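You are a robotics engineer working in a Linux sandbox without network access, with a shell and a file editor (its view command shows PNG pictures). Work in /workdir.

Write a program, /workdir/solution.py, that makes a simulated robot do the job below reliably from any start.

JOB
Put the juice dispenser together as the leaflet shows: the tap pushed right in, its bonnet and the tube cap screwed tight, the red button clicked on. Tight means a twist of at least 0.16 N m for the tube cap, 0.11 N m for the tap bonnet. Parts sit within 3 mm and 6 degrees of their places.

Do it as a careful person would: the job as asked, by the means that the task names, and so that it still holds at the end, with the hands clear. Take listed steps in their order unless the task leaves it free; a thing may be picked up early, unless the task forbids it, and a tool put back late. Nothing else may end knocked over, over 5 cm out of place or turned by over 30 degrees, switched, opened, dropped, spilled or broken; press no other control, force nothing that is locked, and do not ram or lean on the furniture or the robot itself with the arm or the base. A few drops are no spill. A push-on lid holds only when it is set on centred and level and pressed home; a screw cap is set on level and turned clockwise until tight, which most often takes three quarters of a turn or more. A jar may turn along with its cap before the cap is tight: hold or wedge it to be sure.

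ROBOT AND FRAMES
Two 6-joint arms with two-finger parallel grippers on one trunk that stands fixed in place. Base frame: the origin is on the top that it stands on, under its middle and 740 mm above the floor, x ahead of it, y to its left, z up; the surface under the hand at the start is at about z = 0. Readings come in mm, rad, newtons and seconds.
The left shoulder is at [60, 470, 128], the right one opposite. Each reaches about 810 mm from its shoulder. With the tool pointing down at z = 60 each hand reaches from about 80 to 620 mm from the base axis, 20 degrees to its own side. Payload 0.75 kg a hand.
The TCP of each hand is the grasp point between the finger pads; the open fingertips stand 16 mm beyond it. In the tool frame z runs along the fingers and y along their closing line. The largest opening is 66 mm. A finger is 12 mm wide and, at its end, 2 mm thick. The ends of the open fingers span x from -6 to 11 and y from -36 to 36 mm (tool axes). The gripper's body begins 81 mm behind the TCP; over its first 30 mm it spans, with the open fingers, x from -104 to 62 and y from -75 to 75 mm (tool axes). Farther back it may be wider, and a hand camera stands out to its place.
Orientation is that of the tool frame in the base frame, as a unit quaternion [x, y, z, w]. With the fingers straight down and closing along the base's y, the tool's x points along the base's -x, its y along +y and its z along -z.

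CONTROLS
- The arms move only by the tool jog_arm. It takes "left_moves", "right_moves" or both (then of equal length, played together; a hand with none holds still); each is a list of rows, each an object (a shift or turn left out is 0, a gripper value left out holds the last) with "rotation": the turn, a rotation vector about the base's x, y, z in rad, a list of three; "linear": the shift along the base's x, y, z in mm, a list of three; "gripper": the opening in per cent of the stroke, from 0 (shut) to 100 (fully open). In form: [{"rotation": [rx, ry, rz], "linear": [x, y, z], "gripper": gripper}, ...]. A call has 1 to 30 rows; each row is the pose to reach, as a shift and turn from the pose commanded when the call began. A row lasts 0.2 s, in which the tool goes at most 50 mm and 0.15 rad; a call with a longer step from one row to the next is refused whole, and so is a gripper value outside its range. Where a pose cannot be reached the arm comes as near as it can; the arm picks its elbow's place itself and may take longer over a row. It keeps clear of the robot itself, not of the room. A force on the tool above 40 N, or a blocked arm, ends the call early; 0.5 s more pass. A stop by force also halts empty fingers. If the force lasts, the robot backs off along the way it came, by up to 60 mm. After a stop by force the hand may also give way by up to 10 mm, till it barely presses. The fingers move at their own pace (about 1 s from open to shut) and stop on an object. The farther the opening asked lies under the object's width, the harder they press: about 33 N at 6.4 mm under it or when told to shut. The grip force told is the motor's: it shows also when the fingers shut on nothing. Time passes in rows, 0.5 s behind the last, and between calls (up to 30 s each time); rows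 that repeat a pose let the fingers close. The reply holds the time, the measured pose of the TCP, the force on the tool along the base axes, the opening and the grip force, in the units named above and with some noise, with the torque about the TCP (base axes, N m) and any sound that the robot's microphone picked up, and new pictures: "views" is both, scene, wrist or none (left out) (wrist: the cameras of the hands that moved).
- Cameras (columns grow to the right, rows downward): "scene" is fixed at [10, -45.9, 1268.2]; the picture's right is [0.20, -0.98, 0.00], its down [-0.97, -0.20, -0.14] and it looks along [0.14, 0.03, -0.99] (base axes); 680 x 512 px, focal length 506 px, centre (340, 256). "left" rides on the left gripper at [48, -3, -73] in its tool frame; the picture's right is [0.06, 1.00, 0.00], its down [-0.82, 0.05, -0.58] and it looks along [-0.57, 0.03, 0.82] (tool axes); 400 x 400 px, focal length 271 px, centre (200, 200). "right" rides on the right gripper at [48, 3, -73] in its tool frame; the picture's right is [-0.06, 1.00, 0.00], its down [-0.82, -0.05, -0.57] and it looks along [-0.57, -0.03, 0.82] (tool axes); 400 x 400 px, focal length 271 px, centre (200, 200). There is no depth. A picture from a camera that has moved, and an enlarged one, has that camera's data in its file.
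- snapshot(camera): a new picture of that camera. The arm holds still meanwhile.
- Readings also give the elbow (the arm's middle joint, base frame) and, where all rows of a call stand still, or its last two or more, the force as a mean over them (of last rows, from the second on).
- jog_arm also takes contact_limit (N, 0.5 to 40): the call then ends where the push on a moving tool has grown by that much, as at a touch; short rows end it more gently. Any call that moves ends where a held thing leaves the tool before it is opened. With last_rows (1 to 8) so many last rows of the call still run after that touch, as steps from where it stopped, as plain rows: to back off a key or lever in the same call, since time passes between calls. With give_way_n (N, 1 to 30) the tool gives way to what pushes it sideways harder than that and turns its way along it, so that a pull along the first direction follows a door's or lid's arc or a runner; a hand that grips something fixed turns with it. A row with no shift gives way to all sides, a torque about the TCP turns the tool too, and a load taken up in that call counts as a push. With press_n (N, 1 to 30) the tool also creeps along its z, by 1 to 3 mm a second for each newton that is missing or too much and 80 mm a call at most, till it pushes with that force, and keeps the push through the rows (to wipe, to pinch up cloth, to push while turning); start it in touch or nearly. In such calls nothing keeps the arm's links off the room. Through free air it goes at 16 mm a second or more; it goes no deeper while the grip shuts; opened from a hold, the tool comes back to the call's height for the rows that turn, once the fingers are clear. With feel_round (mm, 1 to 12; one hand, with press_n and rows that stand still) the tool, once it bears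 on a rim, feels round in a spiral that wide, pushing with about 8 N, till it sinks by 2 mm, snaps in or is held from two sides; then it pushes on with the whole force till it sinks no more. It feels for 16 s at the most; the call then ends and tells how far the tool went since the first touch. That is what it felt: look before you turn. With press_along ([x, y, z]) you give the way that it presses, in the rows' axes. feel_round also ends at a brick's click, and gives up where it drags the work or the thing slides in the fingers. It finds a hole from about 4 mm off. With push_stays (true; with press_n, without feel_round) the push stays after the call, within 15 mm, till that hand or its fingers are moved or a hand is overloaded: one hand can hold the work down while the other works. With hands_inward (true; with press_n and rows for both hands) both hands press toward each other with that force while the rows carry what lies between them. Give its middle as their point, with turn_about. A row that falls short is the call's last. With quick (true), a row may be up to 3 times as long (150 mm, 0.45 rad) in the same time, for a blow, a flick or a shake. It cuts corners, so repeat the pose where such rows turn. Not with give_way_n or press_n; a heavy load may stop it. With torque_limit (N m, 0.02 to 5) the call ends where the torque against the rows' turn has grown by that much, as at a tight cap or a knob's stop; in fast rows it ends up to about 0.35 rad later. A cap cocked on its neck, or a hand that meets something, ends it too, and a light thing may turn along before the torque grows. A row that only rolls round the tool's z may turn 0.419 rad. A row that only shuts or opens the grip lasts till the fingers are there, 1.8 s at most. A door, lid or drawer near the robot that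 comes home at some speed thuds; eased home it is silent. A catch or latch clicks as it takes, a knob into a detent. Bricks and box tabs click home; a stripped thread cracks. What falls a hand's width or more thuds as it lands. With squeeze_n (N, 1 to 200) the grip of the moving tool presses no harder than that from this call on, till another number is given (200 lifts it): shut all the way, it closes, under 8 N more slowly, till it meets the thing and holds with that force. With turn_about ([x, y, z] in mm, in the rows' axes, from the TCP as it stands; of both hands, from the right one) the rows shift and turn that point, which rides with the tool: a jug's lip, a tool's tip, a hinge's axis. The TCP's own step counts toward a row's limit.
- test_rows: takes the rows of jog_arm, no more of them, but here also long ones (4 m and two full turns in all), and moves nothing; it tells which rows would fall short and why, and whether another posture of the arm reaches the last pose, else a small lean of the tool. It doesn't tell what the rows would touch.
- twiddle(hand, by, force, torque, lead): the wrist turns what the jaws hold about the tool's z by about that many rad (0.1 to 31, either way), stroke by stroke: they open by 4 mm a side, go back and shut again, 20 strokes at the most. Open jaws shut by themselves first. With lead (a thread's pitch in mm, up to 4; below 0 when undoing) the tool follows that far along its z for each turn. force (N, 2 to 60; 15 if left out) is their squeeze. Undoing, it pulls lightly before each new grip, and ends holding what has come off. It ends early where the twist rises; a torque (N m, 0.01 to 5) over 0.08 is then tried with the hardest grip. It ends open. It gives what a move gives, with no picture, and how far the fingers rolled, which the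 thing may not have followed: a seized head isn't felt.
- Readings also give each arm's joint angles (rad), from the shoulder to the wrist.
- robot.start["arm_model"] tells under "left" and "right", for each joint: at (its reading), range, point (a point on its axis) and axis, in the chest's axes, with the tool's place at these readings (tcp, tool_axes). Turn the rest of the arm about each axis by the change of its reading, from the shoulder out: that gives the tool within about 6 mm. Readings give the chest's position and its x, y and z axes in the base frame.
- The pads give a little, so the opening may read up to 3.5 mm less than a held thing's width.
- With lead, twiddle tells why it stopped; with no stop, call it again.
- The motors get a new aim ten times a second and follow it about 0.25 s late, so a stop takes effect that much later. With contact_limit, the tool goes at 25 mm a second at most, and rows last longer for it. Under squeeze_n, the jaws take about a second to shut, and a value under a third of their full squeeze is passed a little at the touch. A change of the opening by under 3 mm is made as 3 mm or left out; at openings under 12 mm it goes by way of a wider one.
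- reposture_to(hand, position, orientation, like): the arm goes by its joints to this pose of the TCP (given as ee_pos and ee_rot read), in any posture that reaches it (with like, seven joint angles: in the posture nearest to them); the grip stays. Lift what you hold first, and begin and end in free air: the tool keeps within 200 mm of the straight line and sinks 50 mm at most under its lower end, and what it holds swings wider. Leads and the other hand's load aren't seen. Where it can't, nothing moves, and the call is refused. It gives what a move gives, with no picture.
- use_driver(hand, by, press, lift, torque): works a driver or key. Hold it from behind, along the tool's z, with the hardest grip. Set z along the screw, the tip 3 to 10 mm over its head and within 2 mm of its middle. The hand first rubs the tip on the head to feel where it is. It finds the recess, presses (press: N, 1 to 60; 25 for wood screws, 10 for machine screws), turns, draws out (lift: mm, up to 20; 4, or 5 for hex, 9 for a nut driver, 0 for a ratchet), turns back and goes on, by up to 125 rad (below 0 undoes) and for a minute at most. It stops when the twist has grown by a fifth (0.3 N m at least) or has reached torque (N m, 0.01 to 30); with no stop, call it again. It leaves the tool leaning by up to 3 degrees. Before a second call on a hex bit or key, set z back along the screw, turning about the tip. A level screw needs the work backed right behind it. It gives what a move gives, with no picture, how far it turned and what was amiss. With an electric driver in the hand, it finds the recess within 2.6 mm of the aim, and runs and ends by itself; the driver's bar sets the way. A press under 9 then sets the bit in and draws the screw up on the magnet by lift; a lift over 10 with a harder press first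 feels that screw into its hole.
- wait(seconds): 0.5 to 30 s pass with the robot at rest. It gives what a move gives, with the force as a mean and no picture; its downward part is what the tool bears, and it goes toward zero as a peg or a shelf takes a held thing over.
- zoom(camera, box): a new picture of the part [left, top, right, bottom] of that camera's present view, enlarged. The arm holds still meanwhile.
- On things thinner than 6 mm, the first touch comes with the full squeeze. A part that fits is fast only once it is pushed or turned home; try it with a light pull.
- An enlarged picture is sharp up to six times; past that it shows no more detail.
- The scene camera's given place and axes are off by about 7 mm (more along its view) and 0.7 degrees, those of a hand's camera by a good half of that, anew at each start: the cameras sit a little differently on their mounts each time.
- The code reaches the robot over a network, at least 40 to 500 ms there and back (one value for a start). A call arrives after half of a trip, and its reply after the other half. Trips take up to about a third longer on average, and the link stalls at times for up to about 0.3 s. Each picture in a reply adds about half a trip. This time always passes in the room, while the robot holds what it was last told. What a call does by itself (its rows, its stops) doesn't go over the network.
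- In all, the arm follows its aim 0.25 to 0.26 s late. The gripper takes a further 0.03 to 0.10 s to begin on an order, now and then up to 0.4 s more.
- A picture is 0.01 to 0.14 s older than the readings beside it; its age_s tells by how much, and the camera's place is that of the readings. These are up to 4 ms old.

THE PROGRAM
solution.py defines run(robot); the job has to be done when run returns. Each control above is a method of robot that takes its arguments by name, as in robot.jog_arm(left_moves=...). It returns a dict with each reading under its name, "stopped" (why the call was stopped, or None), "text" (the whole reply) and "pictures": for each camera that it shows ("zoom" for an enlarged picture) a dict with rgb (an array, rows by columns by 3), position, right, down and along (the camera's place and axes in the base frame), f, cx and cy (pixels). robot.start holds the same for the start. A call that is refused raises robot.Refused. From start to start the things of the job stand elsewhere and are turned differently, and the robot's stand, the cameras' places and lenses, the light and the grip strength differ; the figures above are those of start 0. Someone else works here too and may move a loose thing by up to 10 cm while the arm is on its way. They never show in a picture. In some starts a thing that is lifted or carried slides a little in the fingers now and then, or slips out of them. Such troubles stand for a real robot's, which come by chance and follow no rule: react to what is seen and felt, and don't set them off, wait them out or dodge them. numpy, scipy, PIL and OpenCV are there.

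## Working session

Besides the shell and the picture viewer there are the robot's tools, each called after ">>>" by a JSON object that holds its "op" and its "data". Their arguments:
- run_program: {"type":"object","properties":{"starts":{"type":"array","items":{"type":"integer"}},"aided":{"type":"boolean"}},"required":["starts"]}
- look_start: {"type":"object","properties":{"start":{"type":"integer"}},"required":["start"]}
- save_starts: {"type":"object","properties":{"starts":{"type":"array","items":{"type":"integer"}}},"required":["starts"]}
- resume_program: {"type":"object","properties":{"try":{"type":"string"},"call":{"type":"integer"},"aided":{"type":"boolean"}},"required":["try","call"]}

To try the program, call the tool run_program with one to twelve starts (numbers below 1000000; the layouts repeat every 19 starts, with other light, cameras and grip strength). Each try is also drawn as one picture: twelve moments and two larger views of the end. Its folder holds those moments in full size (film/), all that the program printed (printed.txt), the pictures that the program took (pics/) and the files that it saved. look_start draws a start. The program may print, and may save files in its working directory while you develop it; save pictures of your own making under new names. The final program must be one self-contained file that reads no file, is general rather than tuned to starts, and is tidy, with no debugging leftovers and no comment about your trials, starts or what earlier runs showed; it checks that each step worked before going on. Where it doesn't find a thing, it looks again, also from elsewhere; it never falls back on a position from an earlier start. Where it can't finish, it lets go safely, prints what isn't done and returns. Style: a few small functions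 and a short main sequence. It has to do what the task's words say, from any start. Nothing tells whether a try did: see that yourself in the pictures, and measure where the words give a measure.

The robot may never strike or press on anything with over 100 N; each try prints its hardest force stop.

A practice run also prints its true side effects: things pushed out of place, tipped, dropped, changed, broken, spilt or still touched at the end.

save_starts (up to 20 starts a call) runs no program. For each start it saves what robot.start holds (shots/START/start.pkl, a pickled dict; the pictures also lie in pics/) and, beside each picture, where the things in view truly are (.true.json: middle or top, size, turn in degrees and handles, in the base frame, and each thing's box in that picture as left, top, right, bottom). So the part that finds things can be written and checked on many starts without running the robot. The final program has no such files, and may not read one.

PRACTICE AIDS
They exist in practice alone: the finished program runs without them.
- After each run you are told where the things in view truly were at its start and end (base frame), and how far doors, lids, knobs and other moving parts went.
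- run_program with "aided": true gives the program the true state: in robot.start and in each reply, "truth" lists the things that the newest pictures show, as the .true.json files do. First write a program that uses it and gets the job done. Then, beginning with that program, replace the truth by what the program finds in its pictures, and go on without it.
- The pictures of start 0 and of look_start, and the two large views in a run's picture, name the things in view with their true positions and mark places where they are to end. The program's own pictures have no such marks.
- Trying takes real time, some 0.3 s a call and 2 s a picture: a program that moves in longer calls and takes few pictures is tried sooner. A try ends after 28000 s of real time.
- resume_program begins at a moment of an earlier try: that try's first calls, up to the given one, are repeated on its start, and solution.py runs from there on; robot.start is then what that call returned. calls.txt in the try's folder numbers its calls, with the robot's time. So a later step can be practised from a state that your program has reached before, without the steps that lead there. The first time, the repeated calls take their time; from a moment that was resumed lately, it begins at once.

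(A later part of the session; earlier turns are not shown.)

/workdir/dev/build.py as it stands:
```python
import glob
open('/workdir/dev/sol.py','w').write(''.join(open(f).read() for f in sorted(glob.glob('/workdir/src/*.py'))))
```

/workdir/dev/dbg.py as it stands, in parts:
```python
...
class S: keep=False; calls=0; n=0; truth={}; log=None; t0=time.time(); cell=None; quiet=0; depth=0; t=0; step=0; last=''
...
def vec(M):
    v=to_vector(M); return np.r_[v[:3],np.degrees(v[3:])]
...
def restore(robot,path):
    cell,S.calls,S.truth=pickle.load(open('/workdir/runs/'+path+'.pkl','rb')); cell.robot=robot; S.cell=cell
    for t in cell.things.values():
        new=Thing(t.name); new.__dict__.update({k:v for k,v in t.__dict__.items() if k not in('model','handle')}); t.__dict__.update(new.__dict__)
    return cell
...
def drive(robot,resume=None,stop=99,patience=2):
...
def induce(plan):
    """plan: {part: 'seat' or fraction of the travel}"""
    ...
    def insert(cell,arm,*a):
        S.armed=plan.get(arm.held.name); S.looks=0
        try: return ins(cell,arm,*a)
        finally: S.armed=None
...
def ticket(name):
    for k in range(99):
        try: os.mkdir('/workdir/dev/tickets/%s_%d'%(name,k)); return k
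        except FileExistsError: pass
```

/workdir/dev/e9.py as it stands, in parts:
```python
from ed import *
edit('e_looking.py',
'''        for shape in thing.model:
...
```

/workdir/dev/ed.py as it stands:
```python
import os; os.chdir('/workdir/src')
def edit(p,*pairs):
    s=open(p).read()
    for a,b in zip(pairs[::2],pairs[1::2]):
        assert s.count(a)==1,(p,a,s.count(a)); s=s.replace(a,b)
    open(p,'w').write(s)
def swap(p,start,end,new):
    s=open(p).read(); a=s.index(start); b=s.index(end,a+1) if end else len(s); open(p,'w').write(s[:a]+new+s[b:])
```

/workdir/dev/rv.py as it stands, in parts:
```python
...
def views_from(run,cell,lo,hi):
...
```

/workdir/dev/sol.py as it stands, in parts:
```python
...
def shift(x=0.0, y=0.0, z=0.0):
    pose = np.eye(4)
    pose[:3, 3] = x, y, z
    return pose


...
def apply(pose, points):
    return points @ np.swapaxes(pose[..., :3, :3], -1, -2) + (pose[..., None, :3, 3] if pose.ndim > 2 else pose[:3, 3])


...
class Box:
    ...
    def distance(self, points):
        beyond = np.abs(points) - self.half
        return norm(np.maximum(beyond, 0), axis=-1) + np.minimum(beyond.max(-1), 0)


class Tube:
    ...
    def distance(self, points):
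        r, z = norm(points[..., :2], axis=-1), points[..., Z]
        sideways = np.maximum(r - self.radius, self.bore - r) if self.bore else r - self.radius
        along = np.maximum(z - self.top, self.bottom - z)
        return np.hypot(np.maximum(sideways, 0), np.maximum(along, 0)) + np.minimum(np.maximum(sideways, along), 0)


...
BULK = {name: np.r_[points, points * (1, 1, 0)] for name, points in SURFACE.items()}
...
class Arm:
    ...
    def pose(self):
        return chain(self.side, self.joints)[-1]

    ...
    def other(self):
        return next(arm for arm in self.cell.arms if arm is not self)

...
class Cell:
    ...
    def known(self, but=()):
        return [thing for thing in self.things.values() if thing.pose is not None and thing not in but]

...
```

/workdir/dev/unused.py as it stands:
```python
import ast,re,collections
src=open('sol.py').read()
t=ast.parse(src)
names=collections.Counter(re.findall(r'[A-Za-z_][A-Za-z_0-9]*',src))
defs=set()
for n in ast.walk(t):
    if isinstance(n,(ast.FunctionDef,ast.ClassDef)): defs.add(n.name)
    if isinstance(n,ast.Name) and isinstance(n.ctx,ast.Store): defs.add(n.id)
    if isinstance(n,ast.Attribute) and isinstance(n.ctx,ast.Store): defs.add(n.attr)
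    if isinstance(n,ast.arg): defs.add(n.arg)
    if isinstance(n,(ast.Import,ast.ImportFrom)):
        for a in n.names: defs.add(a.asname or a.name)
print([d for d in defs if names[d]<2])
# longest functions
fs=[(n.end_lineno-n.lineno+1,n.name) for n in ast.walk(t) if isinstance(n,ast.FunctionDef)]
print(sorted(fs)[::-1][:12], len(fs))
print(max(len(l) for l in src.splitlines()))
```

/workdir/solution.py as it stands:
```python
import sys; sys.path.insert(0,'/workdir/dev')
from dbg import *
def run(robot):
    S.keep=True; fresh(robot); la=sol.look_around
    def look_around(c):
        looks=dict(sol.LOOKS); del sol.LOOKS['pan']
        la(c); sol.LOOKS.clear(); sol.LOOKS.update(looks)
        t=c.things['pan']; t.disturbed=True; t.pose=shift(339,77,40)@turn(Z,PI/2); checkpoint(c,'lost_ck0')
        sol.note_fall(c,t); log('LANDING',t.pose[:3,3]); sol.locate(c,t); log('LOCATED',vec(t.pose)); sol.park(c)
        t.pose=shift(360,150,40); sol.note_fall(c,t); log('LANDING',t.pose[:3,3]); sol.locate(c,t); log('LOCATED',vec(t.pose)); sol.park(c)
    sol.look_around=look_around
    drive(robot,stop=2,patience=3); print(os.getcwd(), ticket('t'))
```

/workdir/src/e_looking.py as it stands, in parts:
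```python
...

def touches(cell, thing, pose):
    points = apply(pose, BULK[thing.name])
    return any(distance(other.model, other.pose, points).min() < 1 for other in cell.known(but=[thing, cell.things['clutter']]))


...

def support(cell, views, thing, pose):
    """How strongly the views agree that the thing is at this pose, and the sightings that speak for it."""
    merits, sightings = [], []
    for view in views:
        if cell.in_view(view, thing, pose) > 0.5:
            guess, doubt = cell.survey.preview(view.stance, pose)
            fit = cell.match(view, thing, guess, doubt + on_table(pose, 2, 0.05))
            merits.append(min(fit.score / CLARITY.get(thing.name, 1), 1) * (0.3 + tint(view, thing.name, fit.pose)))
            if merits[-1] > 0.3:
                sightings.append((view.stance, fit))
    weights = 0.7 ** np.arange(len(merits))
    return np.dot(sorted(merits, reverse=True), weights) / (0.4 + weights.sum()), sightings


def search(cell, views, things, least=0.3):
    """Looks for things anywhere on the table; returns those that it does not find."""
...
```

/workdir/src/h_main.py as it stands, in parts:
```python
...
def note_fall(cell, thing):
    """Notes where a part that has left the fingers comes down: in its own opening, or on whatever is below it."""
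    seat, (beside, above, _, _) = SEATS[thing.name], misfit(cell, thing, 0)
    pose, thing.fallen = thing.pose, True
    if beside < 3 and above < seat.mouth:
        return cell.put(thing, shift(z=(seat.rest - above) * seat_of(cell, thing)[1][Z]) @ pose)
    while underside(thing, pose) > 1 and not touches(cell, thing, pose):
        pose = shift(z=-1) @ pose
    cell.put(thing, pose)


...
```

```bash
cd /workdir/dev; export PYTHONPATH=.:$PYTHONPATH; cat > /tmp/e.py <<'E'
from ed import *
swap('e_looking.py','def touches(','def support(','''def touches(cell, thing, points):
    """Whether any of these points of a thing would lie on or in another thing."""
    return any(distance(other.model, other.pose, points).min() < 1 for other in cell.known(but=[thing, cell.things['clutter']]))


def perched(cell, thing, pose, eye):
    """A pose on the table, raised toward the eye if something low stands there on which the thing may have fallen."""
    points, way = apply(pose, BULK[thing.name]), (eye - pose[:3, 3]) / eye[Z]
    if thing.disturbed and touches(cell, thing, points.mean(0) * (1, 1, 0)):
        return next((shift(*h * way) @ pose for h in range(40) if not touches(cell, thing, points + h * way)), pose)
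    return pose


''')
edit('h_main.py','not touches(cell, thing, pose):','not touches(cell, thing, apply(pose, BULK[thing.name])):')
E
python3 /tmp/e.py; python3 build.py; python3 unused.py; cat > /tmp/t.py <<'E'
from rv import *
cell=restore(None,'105_start304/lost_ck0'); t=cell.things['pan']
import glob
print(sorted(f.split('/')[-1] for f in glob.glob('/workdir/runs/105_start304/pics/*.png'))[24:42])
views=views_from('105_start304',cell,1,300)
print(len(views))
for vs in views[26:30],views[2:14]:
    t0=time.time(); print(search(cell,vs,[t],0.6),vec(t.pose),time.time()-t0)
E
python3 /tmp/t.py
```

```text
[]
[(32, 'route'), (27, 'drag'), (27, '__init__'), (25, 'push_home'), (23, 'search'), (23, 'look_around'), (21, 'viewpoints'), (21, 'solve'), (21, 'clearance'), (20, 'enter'), (19, 'sight_held'), (19, 'right_tube')] 195
139
['322_right.png', '324_right.png', '329_zoom.png', '331_zoom.png', '335_zoom.png', '341_zoom.png', '343_zoom.png', '345_zoom.png', '347_left.png', '350_left.png', '352_left.png', '354_left.png', '363_left.png', '367_left.png', '372_zoom.png', '374_zoom.png', '377_zoom.png', '383_left.png']
18Traceback (most recent call last):
  File "/tmp/t.py", line 8, in <module>
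    t0=time.time(); print(search(cell,vs,[t],0.6),vec(t.pose),time.time()-t0)
                                                  ~~~^^^^^^^^
  File "/workdir/dev/dbg.py", line 19, in vec
    v=to_vector(M); return np.r_[v[:3],np.degrees(v[3:])]
  File "/workdir/dev/sol.py", line 52, in to_vector
    return np.r_[pose[:3, 3], Rotation.from_matrix(pose[:3, :3]).as_rotvec()]
                 ~~~~^^^^^^^
TypeError: 'NoneType' object is not subscriptable
```

```bash
cd /workdir/dev; export PYTHONPATH=.:$PYTHONPATH; cat > /tmp/t.py <<'E'
from rv import *
cell=restore(None,'105_start304/lost_ck0'); t=cell.things['pan']
for vs in views_from('105_start304',cell,346,355),views_from('105_start304',cell,1,300)[2:14]:
    t0=time.time(); print(len(vs),search(cell,vs,[t],0.6),vec(t.pose),time.time()-t0)
E
python3 /tmp/t.py
```

```text
4 [] [332.7  77.2  13.1   0.1  -0.   87.9] 1.7482998371124268
12 [] [332.9  77.7  12.9  -0.1   0.   87.7] 2.7574639320373535
```

```bash
cd /workdir; cat > dev/drops.py <<'E'
import sys; sys.path.insert(0,'/workdir/dev')
from dbg import *
PLANS=[dict(pan='seat',tap='seat',cap=.3),dict(grid='seat',plunger='seat',lid='seat'),dict(block='seat',bonnet='seat',lid=.5),dict(tank='seat',button='seat',cap=.5),
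dict(pan=.3,tap=.5,lid='seat'),dict(grid=.4,bonnet=.2,tube='seat'),dict(block=.4,button=.3,cap=.2),dict(pan='seat',bonnet=.4,lid=.3),dict(grid='seat',button=.5,tube=.3),
dict(block='seat',plunger=.3,tube=.15),dict(pan=.6,tap='seat',plunger=.15),dict(grid=.2,block=.7,tank=.25)]
def run(robot):
    k=ticket('a')%12; print('PLAN',PLANS[k]); S.keep=True; induce(PLANS[k])
    drive(robot,patience=8)
E
cp dev/drops.py solution.py
```

```text
(no output)
```

>>> {"op": "run_program", "data": {"starts": [312,313,314,315,316,317,318,319,320,321,322,323], "aided": true}}

```text
start 312: the program ran to its end; ended at 3093 s after 1280 calls; force stops 0; side effects: none; picture: runs/106_start312/film.png
truly, at the start (base frame, mm): dispenser stand middle [387.0, -1.0, 74.0], turned -92.0 degrees; drip pan middle [230.0, 147.0, 8.0], turned -90.0 degrees; drip grid middle [375.0, 187.0, 11.0], turned 0.0 degrees; cooling block middle [255.0, 479.0, 11.0], turned 39.0 degrees; juice tank middle [524.0, 222.0, 60.0], turned 177.0 degrees; tap body middle [57.0, -245.0, 12.0], turned -13.0 degrees; valve plunger middle [254.0, -345.0, 35.0], turned -86.0 degrees; ice tube middle [440.0, -129.0, 60.0], turned -34.0 degrees; tank lid middle [420.0, -281.0, 24.0], turned -79.0 degrees; tap bonnet middle [81.0, -106.0, 8.0], turned 111.0 degrees; tap button middle [184.0, -347.0, 8.0], turned -151.0 degrees; tube cap middle [260.0, -176.0, 8.0], turned 144.0 degrees; tap holder middle [272.0, -309.0, 14.0], turned -86.0 degrees; leaflet middle [627.0, -260.0, 133.0], turned -90.0 degrees
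truly, at the end (base frame, mm): dispenser stand middle [203.0, 58.0, 74.0], turned -92.0 degrees; drip pan middle [124.0, 60.0, 14.0], turned 88.0 degrees; drip grid middle [123.0, 59.0, 21.0], turned -92.0 degrees; cooling block middle [248.0, 56.0, 123.0], turned 88.0 degrees; juice tank middle [236.0, 56.0, 195.0], turned -86.0 degrees; tap body middle [147.0, 50.0, 150.0], turned -86.0 degrees; valve plunger middle [124.0, 48.0, 173.0], turned 167.0 degrees; ice tube middle [440.0, -129.0, 60.0], turned -34.0 degrees; tank lid middle [420.0, -281.0, 24.0], turned -79.0 degrees; tap bonnet middle [125.0, 48.0, 174.0], turned -32.0 degrees; tap button middle [199.0, -222.0, 8.0], turned 33.0 degrees; tube cap middle [260.0, -176.0, 8.0], turned 144.0 degrees
PLAN {'tank': 'seat', 'button': 'seat', 'cap': 0.5}
tank: induced drop of the tank
button: induced drop of the button
button: the button is not properly in the hand
button: the button is not properly in the hand
button: the button is not properly in the hand
button: the button is not properly in the hand
button: the button is not properly in the hand
button: the button is not properly in the hand
button: the button is not properly in the hand
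Stopped: too much goes wrong with the button. Not done: click the button on, fit the ice tube, set the cap on, screw the cap tight, square the tap up, put the lid on

start 313: the program ran to its end; ended at 2663 s after 1315 calls; force stops 0; side effects: none; picture: runs/106_start313/film.png
truly, at the start (base frame, mm): dispenser stand middle [295.0, -62.0, 74.0], turned -89.0 degrees; drip pan middle [46.0, 238.0, 8.0], turned 130.0 degrees; drip grid middle [105.0, 54.0, 11.0], turned 44.0 degrees; cooling block middle [336.0, 100.0, 11.0], turned -166.0 degrees; juice tank middle [494.0, 173.0, 60.0], turned 16.0 degrees; tap body middle [194.0, -188.0, 12.0], turned -42.0 degrees; valve plunger middle [180.0, -340.0, 35.0], turned -98.0 degrees; ice tube middle [378.0, -204.0, 60.0], turned -68.0 degrees; tank lid middle [362.0, -339.0, 24.0], turned -29.0 degrees; tap bonnet middle [67.0, -216.0, 8.0], turned -176.0 degrees; tap button middle [63.0, -315.0, 8.0], turned -7.0 degrees; tube cap middle [303.0, -183.0, 8.0], turned -98.0 degrees; tap holder middle [205.0, -308.0, 14.0], turned -98.0 degrees; leaflet middle [579.0, -330.0, 133.0], turned -90.0 degrees
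truly, at the end (base frame, mm): dispenser stand middle [207.0, 63.0, 74.0], turned -90.0 degrees; drip pan middle [128.0, 62.0, 14.0], turned -89.0 degrees; drip grid middle [128.0, 61.0, 21.0], turned -89.0 degrees; cooling block middle [251.0, 63.0, 123.0], turned -91.0 degrees; juice tank middle [239.0, 62.0, 195.0], turned -82.0 degrees; tap body middle [152.0, 49.0, 150.0], turned -82.0 degrees; valve plunger middle [129.0, 46.0, 173.0], turned 169.0 degrees; ice tube middle [378.0, -204.0, 60.0], turned -68.0 degrees; tank lid middle [362.0, -339.0, 24.0], turned -29.0 degrees; tap bonnet middle [129.0, 46.0, 174.0], turned -24.0 degrees; tap button middle [156.0, -181.0, 8.0], turned 72.0 degrees; tube cap middle [303.0, -183.0, 8.0], turned -98.0 degrees
PLAN {'grid': 'seat', 'button': 0.5, 'tube': 0.3}
grid: induced drop of the grid
grid: the grid is not where it was
button: induced drop of the button
button: the button is not properly in the hand
button: the button is not properly in the hand
button: the button is not properly in the hand
button: the button is not properly in the hand
button: the button is not properly in the hand
button: the button is not properly in the hand
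button: x
Stopped: too much goes wrong with the button. Not done: click the button on, fit the ice tube, set the cap on, screw the cap tight, square the tap up, put the lid on

start 314: the program ran to its end; ended at 2345 s after 1277 calls; force stops 0; side effects: none; picture: runs/106_start314/film.png
truly, at the start (base frame, mm): dispenser stand middle [342.0, -38.0, 74.0], turned -85.0 degrees; drip pan middle [171.0, 253.0, 8.0], turned 3.0 degrees; drip grid middle [520.0, 299.0, 11.0], turned -17.0 degrees; cooling block middle [277.0, 350.0, 11.0], turned -90.0 degrees; juice tank middle [510.0, 147.0, 60.0], turned 103.0 degrees; tap body middle [67.0, -215.0, 12.0], turned 126.0 degrees; valve plunger middle [210.0, -364.0, 35.0], turned -94.0 degrees; ice tube middle [423.0, -222.0, 60.0], turned 61.0 degrees; tank lid middle [367.0, -341.0, 24.0], turned -86.0 degrees; tap bonnet middle [158.0, -68.0, 8.0], turned 113.0 degrees; tap button middle [338.0, -523.0, 8.0], turned 126.0 degrees; tube cap middle [301.0, -215.0, 8.0], turned 5.0 degrees; tap holder middle [233.0, -331.0, 14.0], turned -94.0 degrees; leaflet middle [570.0, -353.0, 133.0], turned -91.0 degrees
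truly, at the end (base frame, mm): dispenser stand middle [205.0, 63.0, 74.0], turned -87.0 degrees; drip pan middle [128.0, 58.0, 14.0], turned 94.0 degrees; drip grid middle [129.0, 59.0, 21.0], turned -86.0 degrees; cooling block middle [250.0, 66.0, 123.0], turned -87.0 degrees; juice tank middle [238.0, 67.0, 195.0], turned -87.0 degrees; tap body middle [149.0, 62.0, 150.0], turned -87.0 degrees; ice tube middle [250.0, 67.0, 199.0], turned -36.0 degrees; tank lid middle [249.0, 68.0, 272.0], turned 68.0 degrees; tap bonnet middle [127.0, 61.0, 174.0], turned 114.0 degrees; tap button middle [125.0, 62.0, 196.0], turned 70.0 degrees
PLAN {'pan': 0.3, 'tap': 0.5, 'lid': 'seat'}
pan: induced drop of the pan
tap: induced drop of the tap
lid: induced drop of the lid

start 315: the program ran to its end; ended at 3690 s after 1570 calls; force stops 0; side effects: none; picture: runs/106_start315/film.png
truly, at the start (base frame, mm): dispenser stand middle [350.0, 10.0, 74.0], turned -95.0 degrees; drip pan middle [162.0, 107.0, 8.0], turned 78.0 degrees; drip grid middle [251.0, 210.0, 11.0], turned -19.0 degrees; cooling block middle [137.0, 323.0, 11.0], turned -126.0 degrees; juice tank middle [390.0, 260.0, 60.0], turned -11.0 degrees; tap body middle [190.0, -385.0, 12.0], turned -37.0 degrees; valve plunger middle [259.0, -296.0, 35.0], turned -93.0 degrees; ice tube middle [450.0, -119.0, 60.0], turned -109.0 degrees; tank lid middle [380.0, -450.0, 24.0], turned 178.0 degrees; tap bonnet middle [183.0, -110.0, 8.0], turned 132.0 degrees; tap button middle [136.0, -247.0, 8.0], turned -72.0 degrees; tube cap middle [296.0, -127.0, 8.0], turned -88.0 degrees; tap holder middle [282.0, -262.0, 14.0], turned -93.0 degrees; leaflet middle [601.0, -291.0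, 133.0], turned -88.0 degrees
truly, at the end (base frame, mm): dispenser stand middle [205.0, 58.0, 74.0], turned -89.0 degrees; drip pan middle [126.0, 56.0, 14.0], turned 91.0 degrees; drip grid middle [126.0, 56.0, 21.0], turned 92.0 degrees; cooling block middle [248.0, 58.0, 123.0], turned 91.0 degrees; juice tank middle [238.0, 59.0, 195.0], turned -90.0 degrees; tap body middle [149.0, 59.0, 150.0], turned -90.0 degrees; ice tube middle [249.0, 59.0, 199.0], turned 139.0 degrees; tank lid middle [249.0, 59.0, 272.0], turned 139.0 degrees; tap bonnet middle [127.0, 58.0, 174.0], turned 125.0 degrees; tap button middle [125.0, 59.0, 196.0], turned 149.0 degrees; tube cap middle [249.0, 59.0, 255.0], turned -106.0 degrees
PLAN {'pan': 'seat', 'tap': 'seat', 'cap': 0.3}
pan: induced drop of the pan
tap: induced drop of the tap
tap: the left arm finds no free way
tap: the tap is not where it was
tap: the left arm finds no free way
tap: the tap is not where it was
plunger: the plunger does not sit in its place
cap: induced drop of the cap

start 316: the program ran to its end; ended at 2754 s after 1393 calls; force stops 0; side effects: none; picture: runs/106_start316/film.png
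truly, at the start (base frame, mm): dispenser stand middle [345.0, 93.0, 74.0], turned 88.0 degrees; drip pan middle [250.0, 311.0, 8.0], turned 145.0 degrees; drip grid middle [282.0, 479.0, 11.0], turned -171.0 degrees; cooling block middle [142.0, 191.0, 11.0], turned -78.0 degrees; juice tank middle [438.0, 293.0, 60.0], turned 2.0 degrees; tap body middle [416.0, -157.0, 12.0], turned 154.0 degrees; valve plunger middle [171.0, -230.0, 35.0], turned -117.0 degrees; ice tube middle [426.0, -77.0, 60.0], turned -87.0 degrees; tank lid middle [374.0, -317.0, 24.0], turned 75.0 degrees; tap bonnet middle [110.0, 40.0, 8.0], turned -8.0 degrees; tap button middle [362.0, -451.0, 8.0], turned 167.0 degrees; tube cap middle [188.0, -55.0, 8.0], turned -123.0 degrees; tap holder middle [206.0, -208.0, 14.0], turned -117.0 degrees; leaflet middle [578.0, -213.0, 133.0], turned -91.0 degrees
truly, at the end (base frame, mm): dispenser stand middle [242.0, 59.0, 74.0], turned 91.0 degrees; drip pan middle [321.0, 60.0, 14.0], turned -89.0 degrees; drip grid middle [320.0, 59.0, 21.0], turned -90.0 degrees; cooling block middle [198.0, 59.0, 123.0], turned 91.0 degrees; juice tank middle [209.0, 58.0, 195.0], turned 89.0 degrees; tap body middle [298.0, 57.0, 150.0], turned 89.0 degrees; valve plunger middle [321.0, 56.0, 173.0], turned 89.0 degrees; ice tube middle [426.0, -77.0, 60.0], turned -87.0 degrees; tank lid middle [374.0, -317.0, 24.0], turned 75.0 degrees; tap bonnet middle [321.0, 57.0, 174.0], turned 16.0 degrees; tap button middle [242.0, -319.0, 8.0], turned 55.0 degrees; tube cap middle [180.0, -79.0, 8.0], turned -143.0 degrees
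PLAN {'block': 0.4, 'button': 0.3, 'cap': 0.2}
block: induced drop of the block
button: induced drop of the button
button: the button is not where it was
button: the button is not where it was
button: the button does not go in
button: the button is not properly in the hand
button: the button is not where it was
button: the button is not properly in the hand
button: the button is not where it was
Stopped: too much goes wrong with the button. Not done: click the button on, fit the ice tube, set the cap on, screw the cap tight, square the tap up, put the lid on

start 317: the program ran to its end; ended at 2907 s after 1370 calls; force stops 0; side effects: none; picture: runs/106_start317/film.png
truly, at the start (base frame, mm): dispenser stand middle [378.0, -14.0, 74.0], turned 93.0 degrees; drip pan middle [176.0, 165.0, 8.0], turned 58.0 degrees; drip grid middle [301.0, 243.0, 11.0], turned 140.0 degrees; cooling block middle [232.0, 411.0, 11.0], turned 148.0 degrees; juice tank middle [485.0, 171.0, 60.0], turned -108.0 degrees; tap body middle [176.0, -140.0, 12.0], turned -22.0 degrees; valve plunger middle [264.0, -302.0, 35.0], turned -90.0 degrees; ice tube middle [428.0, -131.0, 60.0], turned -85.0 degrees; tank lid middle [432.0, -258.0, 24.0], turned 88.0 degrees; tap bonnet middle [203.0, 23.0, 8.0], turned -137.0 degrees; tap button middle [97.0, -296.0, 8.0], turned 33.0 degrees; tube cap middle [271.0, -153.0, 8.0], turned 67.0 degrees; tap holder middle [285.0, -267.0, 14.0], turned -90.0 degrees; leaflet middle [628.0, -300.0, 133.0], turned -89.0 degrees
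truly, at the end (base frame, mm): dispenser stand middle [242.0, 62.0, 74.0], turned 89.0 degrees; drip pan middle [321.0, 62.0, 14.0], turned -91.0 degrees; drip grid middle [320.0, 61.0, 21.0], turned -91.0 degrees; cooling block middle [198.0, 63.0, 123.0], turned 89.0 degrees; juice tank middle [209.0, 61.0, 195.0], turned 90.0 degrees; tap body middle [298.0, 61.0, 150.0], turned 90.0 degrees; ice tube middle [198.0, 61.0, 199.0], turned -119.0 degrees; tank lid middle [198.0, 60.0, 272.0], turned -152.0 degrees; tap bonnet middle [321.0, 61.0, 174.0], turned 99.0 degrees; tap button middle [322.0, 61.0, 196.0], turned -128.0 degrees; tube cap middle [198.0, 61.0, 255.0], turned 70.0 degrees
PLAN {'grid': 0.2, 'block': 0.7, 'tank': 0.25}
grid: induced drop of the grid
block: induced drop of the block
tank: induced drop of the tank

start 318: the program ran to its end; ended at 2557 s after 1004 calls; force stops 0; side effects: none; picture: runs/106_start318/film.png
truly, at the start (base frame, mm): dispenser stand middle [269.0, -43.0, 74.0], turned -85.0 degrees; drip pan middle [344.0, 381.0, 8.0], turned -143.0 degrees; drip grid middle [107.0, 125.0, 11.0], turned 68.0 degrees; cooling block middle [223.0, 166.0, 11.0], turned 90.0 degrees; juice tank middle [410.0, 187.0, 60.0], turned 43.0 degrees; tap body middle [68.0, -171.0, 12.0], turned 151.0 degrees; valve plunger middle [201.0, -357.0, 35.0], turned -92.0 degrees; ice tube middle [409.0, -200.0, 60.0], turned -179.0 degrees; tank lid middle [351.0, -351.0, 24.0], turned -2.0 degrees; tap bonnet middle [249.0, -226.0, 8.0], turned -167.0 degrees; tap button middle [331.0, -503.0, 8.0], turned 84.0 degrees; tube cap middle [341.0, -228.0, 8.0], turned -107.0 degrees; tap holder middle [223.0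, -323.0, 14.0], turned -92.0 degrees; leaflet middle [568.0, -354.0, 133.0], turned -89.0 degrees
truly, at the end (base frame, mm): dispenser stand middle [207.0, 60.0, 74.0], turned -93.0 degrees; drip pan middle [129.0, 63.0, 14.0], turned 87.0 degrees; drip grid middle [130.0, 62.0, 21.0], turned 87.0 degrees; cooling block middle [250.0, 58.0, 123.0], turned -93.0 degrees; juice tank middle [241.0, 58.0, 195.0], turned -93.0 degrees; tap body middle [152.0, 63.0, 150.0], turned -93.0 degrees; valve plunger middle [52.0, 38.0, 6.0], turned 68.0 degrees; ice tube middle [409.0, -200.0, 60.0], turned -179.0 degrees; tank lid middle [351.0, -351.0, 24.0], turned -2.0 degrees; tap bonnet middle [249.0, -226.0, 8.0], turned -167.0 degrees; tap button middle [331.0, -503.0, 8.0], turned 84.0 degrees; tube cap middle [341.0, -228.0, 8.0], turned -107.0 degrees
PLAN {'grid': 'seat', 'plunger': 'seat', 'lid': 'seat'}
pan: the stand is not where it was
grid: induced drop of the grid
plunger: induced drop of the plunger
plunger: no arm can move the plunger as needed
plunger: no arm can move the plunger as needed
plunger: no arm can move the plunger as needed
plunger: no arm can move the plunger as needed
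plunger: no arm can move the plunger as needed
plunger: no arm can move the plunger as needed
plunger: x
Stopped: too much goes wrong with the plunger. Not done: fit the plunger, set the bonnet on, screw the bonnet tight, click the button on, fit the ice tube, set the cap on, screw the cap tight, square the tap up, put the lid on

start 319: the program did not end by itself; ended at 2128 s after 930 calls; force stops 0; side effects: none; picture: runs/106_start319/film.png
truly, at the start (base frame, mm): dispenser stand middle [306.0, 50.0, 74.0], turned -90.0 degrees; drip pan middle [266.0, 395.0, 8.0], turned -150.0 degrees; drip grid middle [411.0, 517.0, 11.0], turned 132.0 degrees; cooling block middle [4.0, 175.0, 11.0], turned -100.0 degrees; juice tank middle [473.0, 233.0, 60.0], turned -109.0 degrees; tap body middle [124.0, -95.0, 12.0], turned 170.0 degrees; valve plunger middle [204.0, -280.0, 35.0], turned -89.0 degrees; ice tube middle [349.0, -135.0, 60.0], turned 125.0 degrees; tank lid middle [353.0, -270.0, 24.0], turned -87.0 degrees; tap bonnet middle [118.0, -8.0, 8.0], turned 118.0 degrees; tap button middle [12.0, -243.0, 8.0], turned 55.0 degrees; tube cap middle [220.0, -87.0, 8.0], turned -173.0 degrees; tap holder middle [225.0, -245.0, 14.0], turned -89.0 degrees; leaflet middle [550.0, -274.0, 133.0], turned -90.0 degrees
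truly, at the end (base frame, mm): dispenser stand middle [202.0, 62.0, 74.0], turned -91.0 degrees; drip pan middle [123.0, 64.0, 14.0], turned 89.0 degrees; drip grid middle [122.0, 64.0, 21.0], turned -91.0 degrees; cooling block middle [246.0, 62.0, 123.0], turned -91.0 degrees; juice tank middle [236.0, 61.0, 195.0], turned -91.0 degrees; tap body middle [147.0, 63.0, 150.0], turned -91.0 degrees; valve plunger middle [124.0, 64.0, 173.0], turned 161.0 degrees; ice tube middle [349.0, -135.0, 60.0], turned 125.0 degrees; tank lid middle [353.0, -270.0, 24.0], turned -87.0 degrees; tap bonnet middle [76.0, -200.0, 17.0], turned -97.0 degrees; tap button middle [12.0, -243.0, 8.0], turned 55.0 degrees; tube cap middle [220.0, -87.0, 8.0], turned -173.0 degrees
PLAN {'pan': 'seat', 'bonnet': 0.4, 'lid': 0.3}
pan: the stand is not where it was
pan: induced drop of the pan
bonnet: induced drop of the bonnet
bonnet: the bonnet is not where it was
bonnet: the bonnet is not where it was
bonnet: the bonnet is not where it was

start 320: the program ran to its end; ended at 2673 s after 1033 calls; force stops 0; side effects: none; picture: runs/106_start320/film.png
truly, at the start (base frame, mm): dispenser stand middle [215.0, -18.0, 74.0], turned -103.0 degrees; drip pan middle [481.0, 12.0, 8.0], turned -77.0 degrees; drip grid middle [195.0, 154.0, 11.0], turned 150.0 degrees; cooling block middle [174.0, 347.0, 11.0], turned -171.0 degrees; juice tank middle [375.0, 314.0, 60.0], turned -27.0 degrees; tap body middle [367.0, -488.0, 12.0], turned 29.0 degrees; valve plunger middle [135.0, -342.0, 35.0], turned -112.0 degrees; ice tube middle [467.0, -103.0, 60.0], turned -118.0 degrees; tank lid middle [360.0, -320.0, 24.0], turned -101.0 degrees; tap bonnet middle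 [168.0, -184.0, 8.0], turned 80.0 degrees; tap button middle [185.0, -425.0, 8.0], turned -87.0 degrees; tube cap middle [336.0, -194.0, 8.0], turned -1.0 degrees; tap holder middle [167.0, -317.0, 14.0], turned -112.0 degrees; leaflet middle [565.0, -388.0, 133.0], turned -90.0 degrees
truly, at the end (base frame, mm): dispenser stand middle [196.0, 60.0, 74.0], turned -84.0 degrees; drip pan middle [118.0, 52.0, 14.0], turned 96.0 degrees; drip grid middle [118.0, 52.0, 21.0], turned -84.0 degrees; cooling block middle [228.0, 67.0, 145.0], turned -69.0 degrees; juice tank middle [375.0, 314.0, 60.0], turned -27.0 degrees; tap body middle [367.0, -488.0, 12.0], turned 29.0 degrees; valve plunger middle [135.0, -342.0, 35.0], turned -112.0 degrees; ice tube middle [467.0, -103.0, 60.0], turned -118.0 degrees; tank lid middle [360.0, -320.0, 24.0], turned -101.0 degrees; tap bonnet middle [168.0, -184.0, 8.0], turned 80.0 degrees; tap button middle [185.0, -425.0, 8.0], turned -87.0 degrees; tube cap middle [336.0, -194.0, 8.0], turned -1.0 degrees
PLAN {'block': 'seat', 'bonnet': 'seat', 'lid': 0.5}
grid: the grid does not sit in its place
block: induced drop of the block
block: the block is nowhere to be seen
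block: the block is nowhere to be seen
block: the block is nowhere to be seen
block: the block is nowhere to be seen
block: the block is nowhere to be seen
block: the block is nowhere to be seen
block: the block is nowhere to be seen
Stopped: too much goes wrong with the block. Not done: fit the cooling block, bring the stand within reach, fit the tank, push the tap in, fit the plunger, set the bonnet on, screw the bonnet tight, click the button on, fit the ice tube, set the cap on, screw the cap tight, square the tap up, put the lid on

start 321: the program ran to its end; ended at 1060 s after 408 calls; force stops 0; side effects: none; picture: runs/106_start321/film.png
truly, at the start (base frame, mm): dispenser stand middle [510.0, 61.0, 74.0], turned -88.0 degrees; drip pan middle [200.0, 231.0, 8.0], turned 42.0 degrees; drip grid middle [155.0, 16.0, 11.0], turned 84.0 degrees; cooling block middle [251.0, 441.0, 11.0], turned -33.0 degrees; juice tank middle [422.0, 279.0, 60.0], turned 141.0 degrees; tap body middle [297.0, 44.0, 12.0], turned -90.0 degrees; valve plunger middle [214.0, -275.0, 35.0], turned -96.0 degrees; ice tube middle [442.0, -169.0, 60.0], turned 143.0 degrees; tank lid middle [368.0, -389.0, 24.0], turned -3.0 degrees; tap bonnet middle [176.0, -137.0, 8.0], turned 158.0 degrees; tap button middle [95.0, -332.0, 8.0], turned -142.0 degrees; tube cap middle [332.0, -40.0, 8.0], turned -117.0 degrees; tap holder middle [238.0, -242.0, 14.0], turned -96.0 degrees; leaflet middle [629.0, -280.0, 133.0], turned -90.0 degrees
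truly, at the end (base frame, mm): dispenser stand middle [545.0, 32.0, 74.0], turned -95.0 degrees; drip pan middle [200.0, 231.0, 8.0], turned 42.0 degrees; drip grid middle [83.0, -180.0, 11.0], turned 74.0 degrees; cooling block middle [251.0, 441.0, 11.0], turned -33.0 degrees; juice tank middle [422.0, 279.0, 60.0], turned 141.0 degrees; tap body middle [327.0, -154.0, 12.0], turned -150.0 degrees; valve plunger middle [214.0, -275.0, 35.0], turned -96.0 degrees; ice tube middle [442.0, -169.0, 60.0], turned 143.0 degrees; tank lid middle [368.0, -389.0, 24.0], turned -3.0 degrees; tap bonnet middle [176.0, -137.0, 8.0], turned 158.0 degrees; tap button middle [95.0, -332.0, 8.0], turned -142.0 degrees; tube cap middle [284.0, -81.0, 8.0], turned -118.0 degrees
PLAN {'grid': 0.4, 'bonnet': 0.2, 'tube': 'seat'}
pan: the stand is not where it was
pan: the stand is out of reach
pan: the stand is out of reach
pan: the stand is out of reach
pan: the stand is out of reach
pan: the stand is out of reach
pan: the stand is out of reach
pan: the stand is out of reach
Stopped: too much goes wrong with the pan. Not done: fit the drip pan, fit the drip grid, fit the cooling block, bring the stand within reach, fit the tank, push the tap in, fit the plunger, set the bonnet on, screw the bonnet tight, click the button on, fit the ice tube, set the cap on, screw the cap tight, square the tap up, put the lid on

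start 322: the program ran to its end; ended at 2774 s after 1313 calls; force stops 0; side effects: none; picture: runs/106_start322/film.png
truly, at the start (base frame, mm): dispenser stand middle [379.0, -7.0, 74.0], turned -73.0 degrees; drip pan middle [177.0, -2.0, 8.0], turned 97.0 degrees; drip grid middle [309.0, 251.0, 11.0], turned 103.0 degrees; cooling block middle [166.0, 259.0, 11.0], turned 102.0 degrees; juice tank middle [459.0, 344.0, 60.0], turned 61.0 degrees; tap body middle [246.0, -453.0, 12.0], turned -28.0 degrees; valve plunger middle [249.0, -290.0, 35.0], turned -90.0 degrees; ice tube middle [430.0, -182.0, 60.0], turned -71.0 degrees; tank lid middle [412.0, -371.0, 24.0], turned 177.0 degrees; tap bonnet middle [81.0, -177.0, 8.0], turned -112.0 degrees; tap button middle [174.0, -338.0, 8.0], turned -49.0 degrees; tube cap middle [358.0, -209.0, 8.0], turned 92.0 degrees; tap holder middle [270.0, -255.0, 14.0], turned -90.0 degrees; leaflet middle [629.0, -280.0, 133.0], turned -90.0 degrees
truly, at the end (base frame, mm): dispenser stand middle [211.0, 61.0, 74.0], turned -91.0 degrees; drip pan middle [133.0, 64.0, 14.0], turned 89.0 degrees; drip grid middle [133.0, 63.0, 21.0], turned -91.0 degrees; cooling block middle [254.0, 61.0, 123.0], turned 89.0 degrees; juice tank middle [243.0, 59.0, 195.0], turned -90.0 degrees; tap body middle [154.0, 59.0, 150.0], turned -90.0 degrees; valve plunger middle [131.0, 59.0, 173.0], turned 125.0 degrees; ice tube middle [305.0, -111.0, 20.0], turned -112.0 degrees; tank lid middle [412.0, -371.0, 24.0], turned 177.0 degrees; tap bonnet middle [131.0, 58.0, 174.0], turned 179.0 degrees; tap button middle [130.0, 59.0, 196.0], turned -172.0 degrees; tube cap middle [358.0, -209.0, 8.0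], turned 92.0 degrees
PLAN {'block': 'seat', 'plunger': 0.3, 'tube': 0.15}
pan: the stand is not where it was
block: induced drop of the block
block: the block is nowhere to be seen
block: the block is nowhere to be seen
plunger: induced drop of the plunger
tube: induced drop of the tube
tube: the tube is not where it was
tube: the tube is not properly in the hand
tube: the tube is not where it was
tube: x
tube: x
tube: x
tube: x
Stopped: too much goes wrong with the tube. Not done: fit the ice tube, set the cap on, screw the cap tight, square the tap up, put the lid on

start 323: the program ran to its end; ended at 2916 s after 1537 calls; force stops 0; side effects: none; picture: runs/106_start323/film.png
truly, at the start (base frame, mm): dispenser stand middle [343.0, -10.0, 74.0], turned 88.0 degrees; drip pan middle [176.0, 210.0, 8.0], turned 147.0 degrees; drip grid middle [243.0, 354.0, 11.0], turned 5.0 degrees; cooling block middle [270.0, 510.0, 11.0], turned -48.0 degrees; juice tank middle [421.0, 207.0, 60.0], turned -122.0 degrees; tap body middle [289.0, -359.0, 12.0], turned 2.0 degrees; valve plunger middle [185.0, -282.0, 35.0], turned -72.0 degrees; ice tube middle [451.0, -146.0, 60.0], turned 159.0 degrees; tank lid middle [441.0, -294.0, 24.0], turned -85.0 degrees; tap bonnet middle [121.0, 9.0, 8.0], turned -121.0 degrees; tube cap middle [308.0, -145.0, 8.0], turned -84.0 degrees; tap holder middle [194.0, -242.0, 14.0], turned -72.0 degrees; leaflet middle [629.0, -338.0, 133.0], turned -91.0 degrees
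truly, at the end (base frame, mm): dispenser stand middle [244.0, 66.0, 74.0], turned 93.0 degrees; drip pan middle [321.0, 71.0, 14.0], turned 92.0 degrees; drip grid middle [321.0, 72.0, 21.0], turned 92.0 degrees; cooling block middle [199.0, 65.0, 123.0], turned -87.0 degrees; juice tank middle [210.0, 64.0, 195.0], turned 92.0 degrees; tap body middle [298.0, 67.0, 150.0], turned 92.0 degrees; ice tube middle [199.0, 63.0, 199.0], turned 137.0 degrees; tank lid middle [198.0, 63.0, 272.0], turned 116.0 degrees; tap bonnet middle [321.0, 68.0, 174.0], turned -133.0 degrees; tap button middle [322.0, 69.0, 196.0], turned -75.0 degrees; tube cap middle [199.0, 63.0, 255.0], turned 22.0 degrees
PLAN {'pan': 0.6, 'tap': 'seat', 'plunger': 0.15}
pan: the stand is not where it was
pan: induced drop of the pan
tap: induced drop of the tap
plunger: induced drop of the plunger
```

```bash
cd /workdir; cat runs/106_start319/printed.txt | tail -5; tail -5 runs/106_start319/log.txt | cut -c1-200; grep -A3 -h "DROPPING" runs/106_*/log.txt | grep DROPPING > /tmp/a; for s in runs/106_*; do echo $s; grep -E "DROPPING|PEEK" -A1 $s/log.txt | grep -E "DROPPING|TRUTH" | cut -c1-110; done; dmesg 2>/dev/null | tail -3
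```

```text
pan: induced drop of the pan
bonnet: induced drop of the bonnet
bonnet: the bonnet is not where it was
bonnet: the bonnet is not where it was
bonnet: the bonnet is not where it was
   . #928 t2117 jog_ l 1  [ -0.2 111.3 282.9] F [-2. -2. -2.] M [0.04, -0.07, 0.1] gap 65.7 lead 9 
   . #929 t2124 jog_ l 30  [332.4 276.2 399.3] F [ 1.  1. -4.] M [-0.04, -0.15, -0.05] gap 65.7 lead 404 
   . #930 t2128 jog_ l 19  [352.4 470.9 494.3] F [-1.  0. -6.] M [0.0, -0.17, 0.04] gap 65.7 lead 212 
   . follow err [ 2.6 -0.9 -2.1] bias [2.  1.8 2.4]
-> withdraw right #930 t2128 real 1954
runs/106_start312
DROPPING tank at [245.5  58.6 171.6] tilt 0
  TRUTH tank [235.0, 57.0, 195.0] yaw -92.0 tilt 0 [135.0, 255.0] in seat [-0.1 -1.   0.   0.   0.   0. ]
DROPPING button at [126.4  14.7 209.4] tilt 1
  TRUTH button [113.0, -122.0, 8.0] yaw 15.0 tilt 180 [0.0, 16.0] in seat [ 170.9  -22.  -186.3    0.     0.  
runs/106_start313
DROPPING grid at [98.2 62.2 34.5] tilt 0
  TRUTH grid [58.0, 78.0, 17.0] yaw -99.0 tilt 16 [0.0, 33.0] in seat [ 14.8 -62.5  -3.5   0.    0.   -1. ]
DROPPING button at [ 104.7 -102.4  140.8] tilt 11
  TRUTH button [182.0, -147.0, 8.0] yaw 45.0 tilt 180 [0.0, 16.0] in seat [ 202.7   38.9 -186.3    0.     0.  
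runs/106_start314
DROPPING pan at [156.8 216.3 137.2] tilt 2
  TRUTH pan [144.0, 190.0, 8.0] yaw -68.0 tilt 0 [0.0, 16.0] in seat [-130.    23.5   -6.     0.     0.    19.
DROPPING tap at [318.4 219.1 352.3] tilt 89
  TRUTH tap [252.0, 359.0, 12.0] yaw 71.0 tilt 90 [-1.0, 25.0] in seat [-269.8  136.3 -143.5  -52.8   78.3   5
DROPPING lid at [216.7  25.9 274.1] tilt 0
  TRUTH lid [34.0, -168.0, 24.0] yaw 68.0 tilt 0 [0.0, 47.0] in seat [ 223.  -228.3 -247.     0.     0.   155.
runs/106_start315
DROPPING pan at [110.2  55.4  22.6] tilt 1
  TRUTH pan [114.0, 56.0, 18.0] yaw 91.0 tilt 8 [6.0, 30.0] in seat [  1.4 -12.2   4.    0.    0.  180. ]
DROPPING tap at [ 88.   59.3 158.5] tilt 1
  TRUTH tap [136.0, -35.0, 16.0] yaw 78.0 tilt 72 [-6.0, 39.0] in seat [ 117.4    8.8 -139.5  -60.4   74.5   6
DROPPING cap at [277.5 -82.8 167.2] tilt 13
  TRUTH cap [305.0, -115.0, 8.0] yaw -118.0 tilt 0 [0.0, 16.0] in seat [ 109.3 -145.3 -247.    -0.    -0.   -9
runs/106_start316
DROPPING block at [151.6 196.  148.2] tilt 1
  TRUTH block [140.0, 196.0, 11.0] yaw -84.0 tilt 0 [0.0, 21.0] in seat [ 138.8   56.3 -112.    -0.    -0.  -1
DROPPING button at [ 398.  -324.   134.9] tilt 13
  TRUTH button [443.0, -393.0, 8.0] yaw 113.0 tilt 180 [0.0, 16.0] in seat [-452.  -122.  -187.3    0.     0. 
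runs/106_start317
DROPPING grid at [180.4 218.  138.9] tilt 5
  TRUTH grid [213.0, 230.0, 11.0] yaw -160.0 tilt 0 [0.0, 21.0] in seat [-166.1 -109.9  -10.     0.     0.   -
DROPPING block at [249.  114.4 185.9] tilt 1
  TRUTH block [331.0, 286.0, 11.0] yaw -145.0 tilt 0 [0.0, 21.0] in seat [ 225.5 -128.4 -112.     0.     0.   
DROPPING tank at [402.1 211.3 102.8] tilt 2
  TRUTH tank [364.0, 229.0, 60.0] yaw 140.0 tilt 0 [0.0, 120.0] in seat [ 160.3 -155.3 -135.     0.     0.    
runs/106_start318
DROPPING grid at [117.2  75.3  34.4] tilt 0
  TRUTH grid [128.0, 65.0, 27.0] yaw 89.0 tilt 9 [10.0, 43.0] in seat [2.  0.1 6.5 0.  0.  2. ]
DROPPING plunger at [123.8  34.2 191.9] tilt 0
  TRUTH plunger [52.0, 38.0, 6.0] yaw 68.0 tilt 90 [-2.0, 15.0] in seat [  30.2  -76.6 -167.     0.     0.   1
runs/106_start319
DROPPING pan at [121.3  59.5  24.8] tilt 1
  TRUTH pan [123.0, 64.0, 14.0] yaw 89.0 tilt 0 [6.0, 22.0] in seat [ -0.6  -1.2   0.    0.    0.  180. ]
DROPPING bonnet at [  82.8 -150.3  166.3] tilt 8
  TRUTH bonnet [76.0, -200.0, 17.0] yaw -97.0 tilt 90 [-6.0, 40.0] in seat [ 264.2  -44.4 -157.3    0.     0. 
runs/106_start320
DROPPING block at [215.2  61.9 146.7] tilt 2
  TRUTH block [228.0, 67.0, 145.0] yaw -69.0 tilt 20 [118.0, 171.0] in seat [ -3.6 -11.7  22.5   0.    0.   15
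runs/106_start321
runs/106_start322
DROPPING block at [253.6  63.6 144.4] tilt 1
  TRUTH block [252.0, 66.0, 123.0] yaw 91.0 tilt 0 [112.0, 133.0] in seat [  -1.    -0.3    0.    -0.    -0.  
DROPPING plunger at [ 260.5 -172.3  117.4] tilt 10
  TRUTH plunger [242.0, -169.0, 6.0] yaw -110.0 tilt 90 [-2.0, 15.0] in seat [ 233.   102.9 -167.     0.     0
DROPPING tube at [ 393.5 -145.5   98.6] tilt 7
  TRUTH tube [305.0, -111.0, 20.0] yaw -112.0 tilt 90 [-8.0, 48.0] in seat [ 176.1   46.6 -179.     0.     0. 
runs/106_start323
DROPPING pan at [176.4 164.6 169. ] tilt 37
  TRUTH pan [206.0, 217.0, 8.0] yaw 21.0 tilt 0 [0.0, 16.0] in seat [151.8 107.9  -6.    0.    0.  -72. ]
DROPPING tap at [351.4  65.8 154.9] tilt 1
  TRUTH tap [239.0, 212.0, 12.0] yaw -67.0 tilt 90 [-1.0, 25.0] in seat [ 167.2  110.3 -143.5  -89.3   53.7   
DROPPING plunger at [ 211.4 -216.7   59.7] tilt 11
  TRUTH plunger [233.0, -285.0, 28.0] yaw -171.0 tilt 90 [22.0, 35.0] in seat [-346.   70. -145.    0.    0.  
```

```bash
cd /workdir; grep -v "^   \. " runs/106_start322/log.txt | grep -v withdraw | sed -n '/DROPPING tube/,$p' | cut -c1-190 | head -90
```

```text
DROPPING tube at [ 393.5 -145.5   98.6] tilt 7
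  !! #1170 STOP: None | heard: thud
  PEEK DROPPED
  TRUTH tube [305.0, -111.0, 20.0] yaw -112.0 tilt 90 [-8.0, 48.0] in seat [ 176.1   46.6 -179.     0.     0.   -24. ]
XXXX insert raised: induced drop of the tube ['insert', 'insert', 'travel', 'follow', 'j', 'drop']
> recover #1173 t2407 real 2282
  fit 205 rest ok l stand score 0.58 n 429 sur 1.0 moved [ 0.4 -0.4 -0.4 -0.1 -0.3  0. ] vs truth [0.6 3.7 0.1 0.6 0.1 0.7]
  fit 206 rest ok l stand score 0.51 n 354 sur 1.2 moved [-0.6  0.5 -0.2 -0.   0.1 -0.3] vs truth [0.1 4.3 0.3 0.6 0.4 0.4]
-> find tube #1187 t2445 real 2303
--> search #1197 t2475 real 2319
  search tube MISSING
--> station_views #1197 t2475 real 2321
--> search #1223 t2508 real 2342
  search tube [ 91.  140.   53.4] yaw 0 err [-214.   251.    93.4]
  fit 207 rest ok l tube score 0.46 n 155 sur 4.1 moved [-8.  -7.   9.7 -0.1  0.1 -0. ] vs truth [-204.3  240.9   96.5   57.3    0.2   90. ]
  fit 208 rest FAIL l tube score 0.25 n 292 sur 3.9 moved [ 1.7 -4.1 -3.2  0.1 -0.3 -0.1] vs truth [-208.2  238.7   92.9   57.3   -0.    90. ]
  fit 209 rest FAIL l tube score 0.26 n 174 sur 5.8 moved [-7.5  0.5  0.4  0.5  0.2 -0.3] vs truth [-204.6  237.9  103.2   57.3   -0.1   90. ]
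=== STEP 10 fit the ice tube #1235 t2556 real 2379
> fetch tube #1235 t2556 real 2379
-> move tube #1235 t2556 real 2384
--> pick left tube #1235 t2556 real 2394
  fit 210 rest FAIL l tube score 0.30 n 87 sur 3.5 moved [-10.7 -16.2   5.5   0.6  -0.4  -0. ] vs truth [-199.5  222.    97.2   57.3   -0.5   90. ]
XXXX pick raised: the tube is not where it was ['pick', 'seize', 'spot']
> recover #1237 t2571 real 2402
  fit 211 rest ok l stand score 0.61 n 395 sur 0.6 moved [ 0.1 -0.3 -0.2 -0.  -0.2  0.1] vs truth [0.2 4.  0.1 0.6 0.2 0.5]
  fit 212 rest ok l stand score 0.51 n 295 sur 0.6 moved [ 0.1  0.6 -0.2 -0.   0.  -0.1] vs truth [0.3 4.6 0.1 0.6 0.3 0.4]
  fit 213 rest ok l tube score 0.41 n 196 sur 3.8 moved [14.1  0.2  4.4  2.1  1.4  0. ] vs truth [-200.7  248.9   84.6   57.2   -0.9   90. ]
  fit 214 rest ok l tube score 0.42 n 240 sur 4.2 moved [ 2.7 -2.7 -4.4 -0.1 -0.1  0.1] vs truth [-205.6  247.7   81.6   57.2   -0.8   90. ]
  fit 215 rest FAIL l tube score 0.10 n 263 sur 6.3 moved [-2.5 -6.   2.7 -0.2 -0.4 -0.3] vs truth [-201.3  241.1   81.2   57.3   -0.9   90. ]
=== STEP 10 fit the ice tube #1263 t2649 real 2447
> fetch tube #1263 t2649 real 2447
-> move tube #1263 t2649 real 2450
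--> pick left tube #1263 t2649 real 2455
  fit 216 rest ok l tube score 0.36 n 104 sur 2.9 moved [-0.6  1.1 16.8  0.3 -0.2 -0. ] vs truth [-187.1  247.9   82.6   57.2   -1.2   90. ]
  fit 217 rest ok l tube score 0.42 n 114 sur 1.2 moved [ 2.8  3.6  2.   1.1 -0.6  0.1] vs truth [-185.   252.4   82.1   57.2   -2.4   90. ]
XXXX pick raised: the tube is not properly in the hand ['pick', 'check_hold']
> recover #1279 t2676 real 2476
  fit 218 rest ok l stand score 0.56 n 421 sur 0.9 moved [ 4.8  1.8 -0.1 -0.  -0.2 -1.3] vs truth [ 0.2  3.4 -0.1  0.6  0.1  0.1]
  fit 219 rest ok l stand score 0.54 n 362 sur 0.6 moved [0.  0.2 0.3 0.1 0.1 0.1] vs truth [0.1 3.6 0.3 0.7 0.3 0.1]
  fit 220 rest ok l tube score 0.34 n 167 sur 2.7 moved [0.5 0.6 8.6 0.2 0.1 0. ] vs truth [-176.8  252.7  120.3   57.2   -2.8   90. ]
  fit 221 rest FAIL l tube score 0.19 n 271 sur 2.4 moved [ 2.  -3.3 -2.1 -3.4 -2.5 -0. ] vs truth [-179.7  251.2  117.1   57.3   -1.3   90. ]
  fit 222 rest ok l tube score 0.35 n 317 sur 3.4 moved [ 1.6 -0.9 -5.9 -0.9  0.   0. ] vs truth [-183.3  253.1  118.9   57.2   -2.1   90. ]
=== STEP 10 fit the ice tube #1304 t2748 real 2524
> fetch tube #1304 t2748 real 2524
-> move tube #1304 t2748 real 2528
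--> pick left tube #1304 t2748 real 2534
  fit 223 rest FAIL l tube score 0.17 n 96 sur 1.7 moved [-4.2 -6.6 -2.8  6.  -3.8  0.3] vs truth [-185.8  245.   119.2   56.5   -9.4   90. ]
XXXX pick raised: the tube is not where it was ['pick', 'seize', 'spot']
> recover #1306 t2763 real 2542
XXXX recover raised: x ['recover']
> recover #1306 t2763 real 2542
XXXX recover raised: x ['recover']
> recover #1306 t2763 real 2542
XXXX recover raised: x ['recover']
> recover #1306 t2763 real 2542
XXXX recover raised: x ['recover']
> let_go #1306 t2763 real 2542
CHECKPOINT ck15 call 1313
END #1313 t2774 real 2549
```

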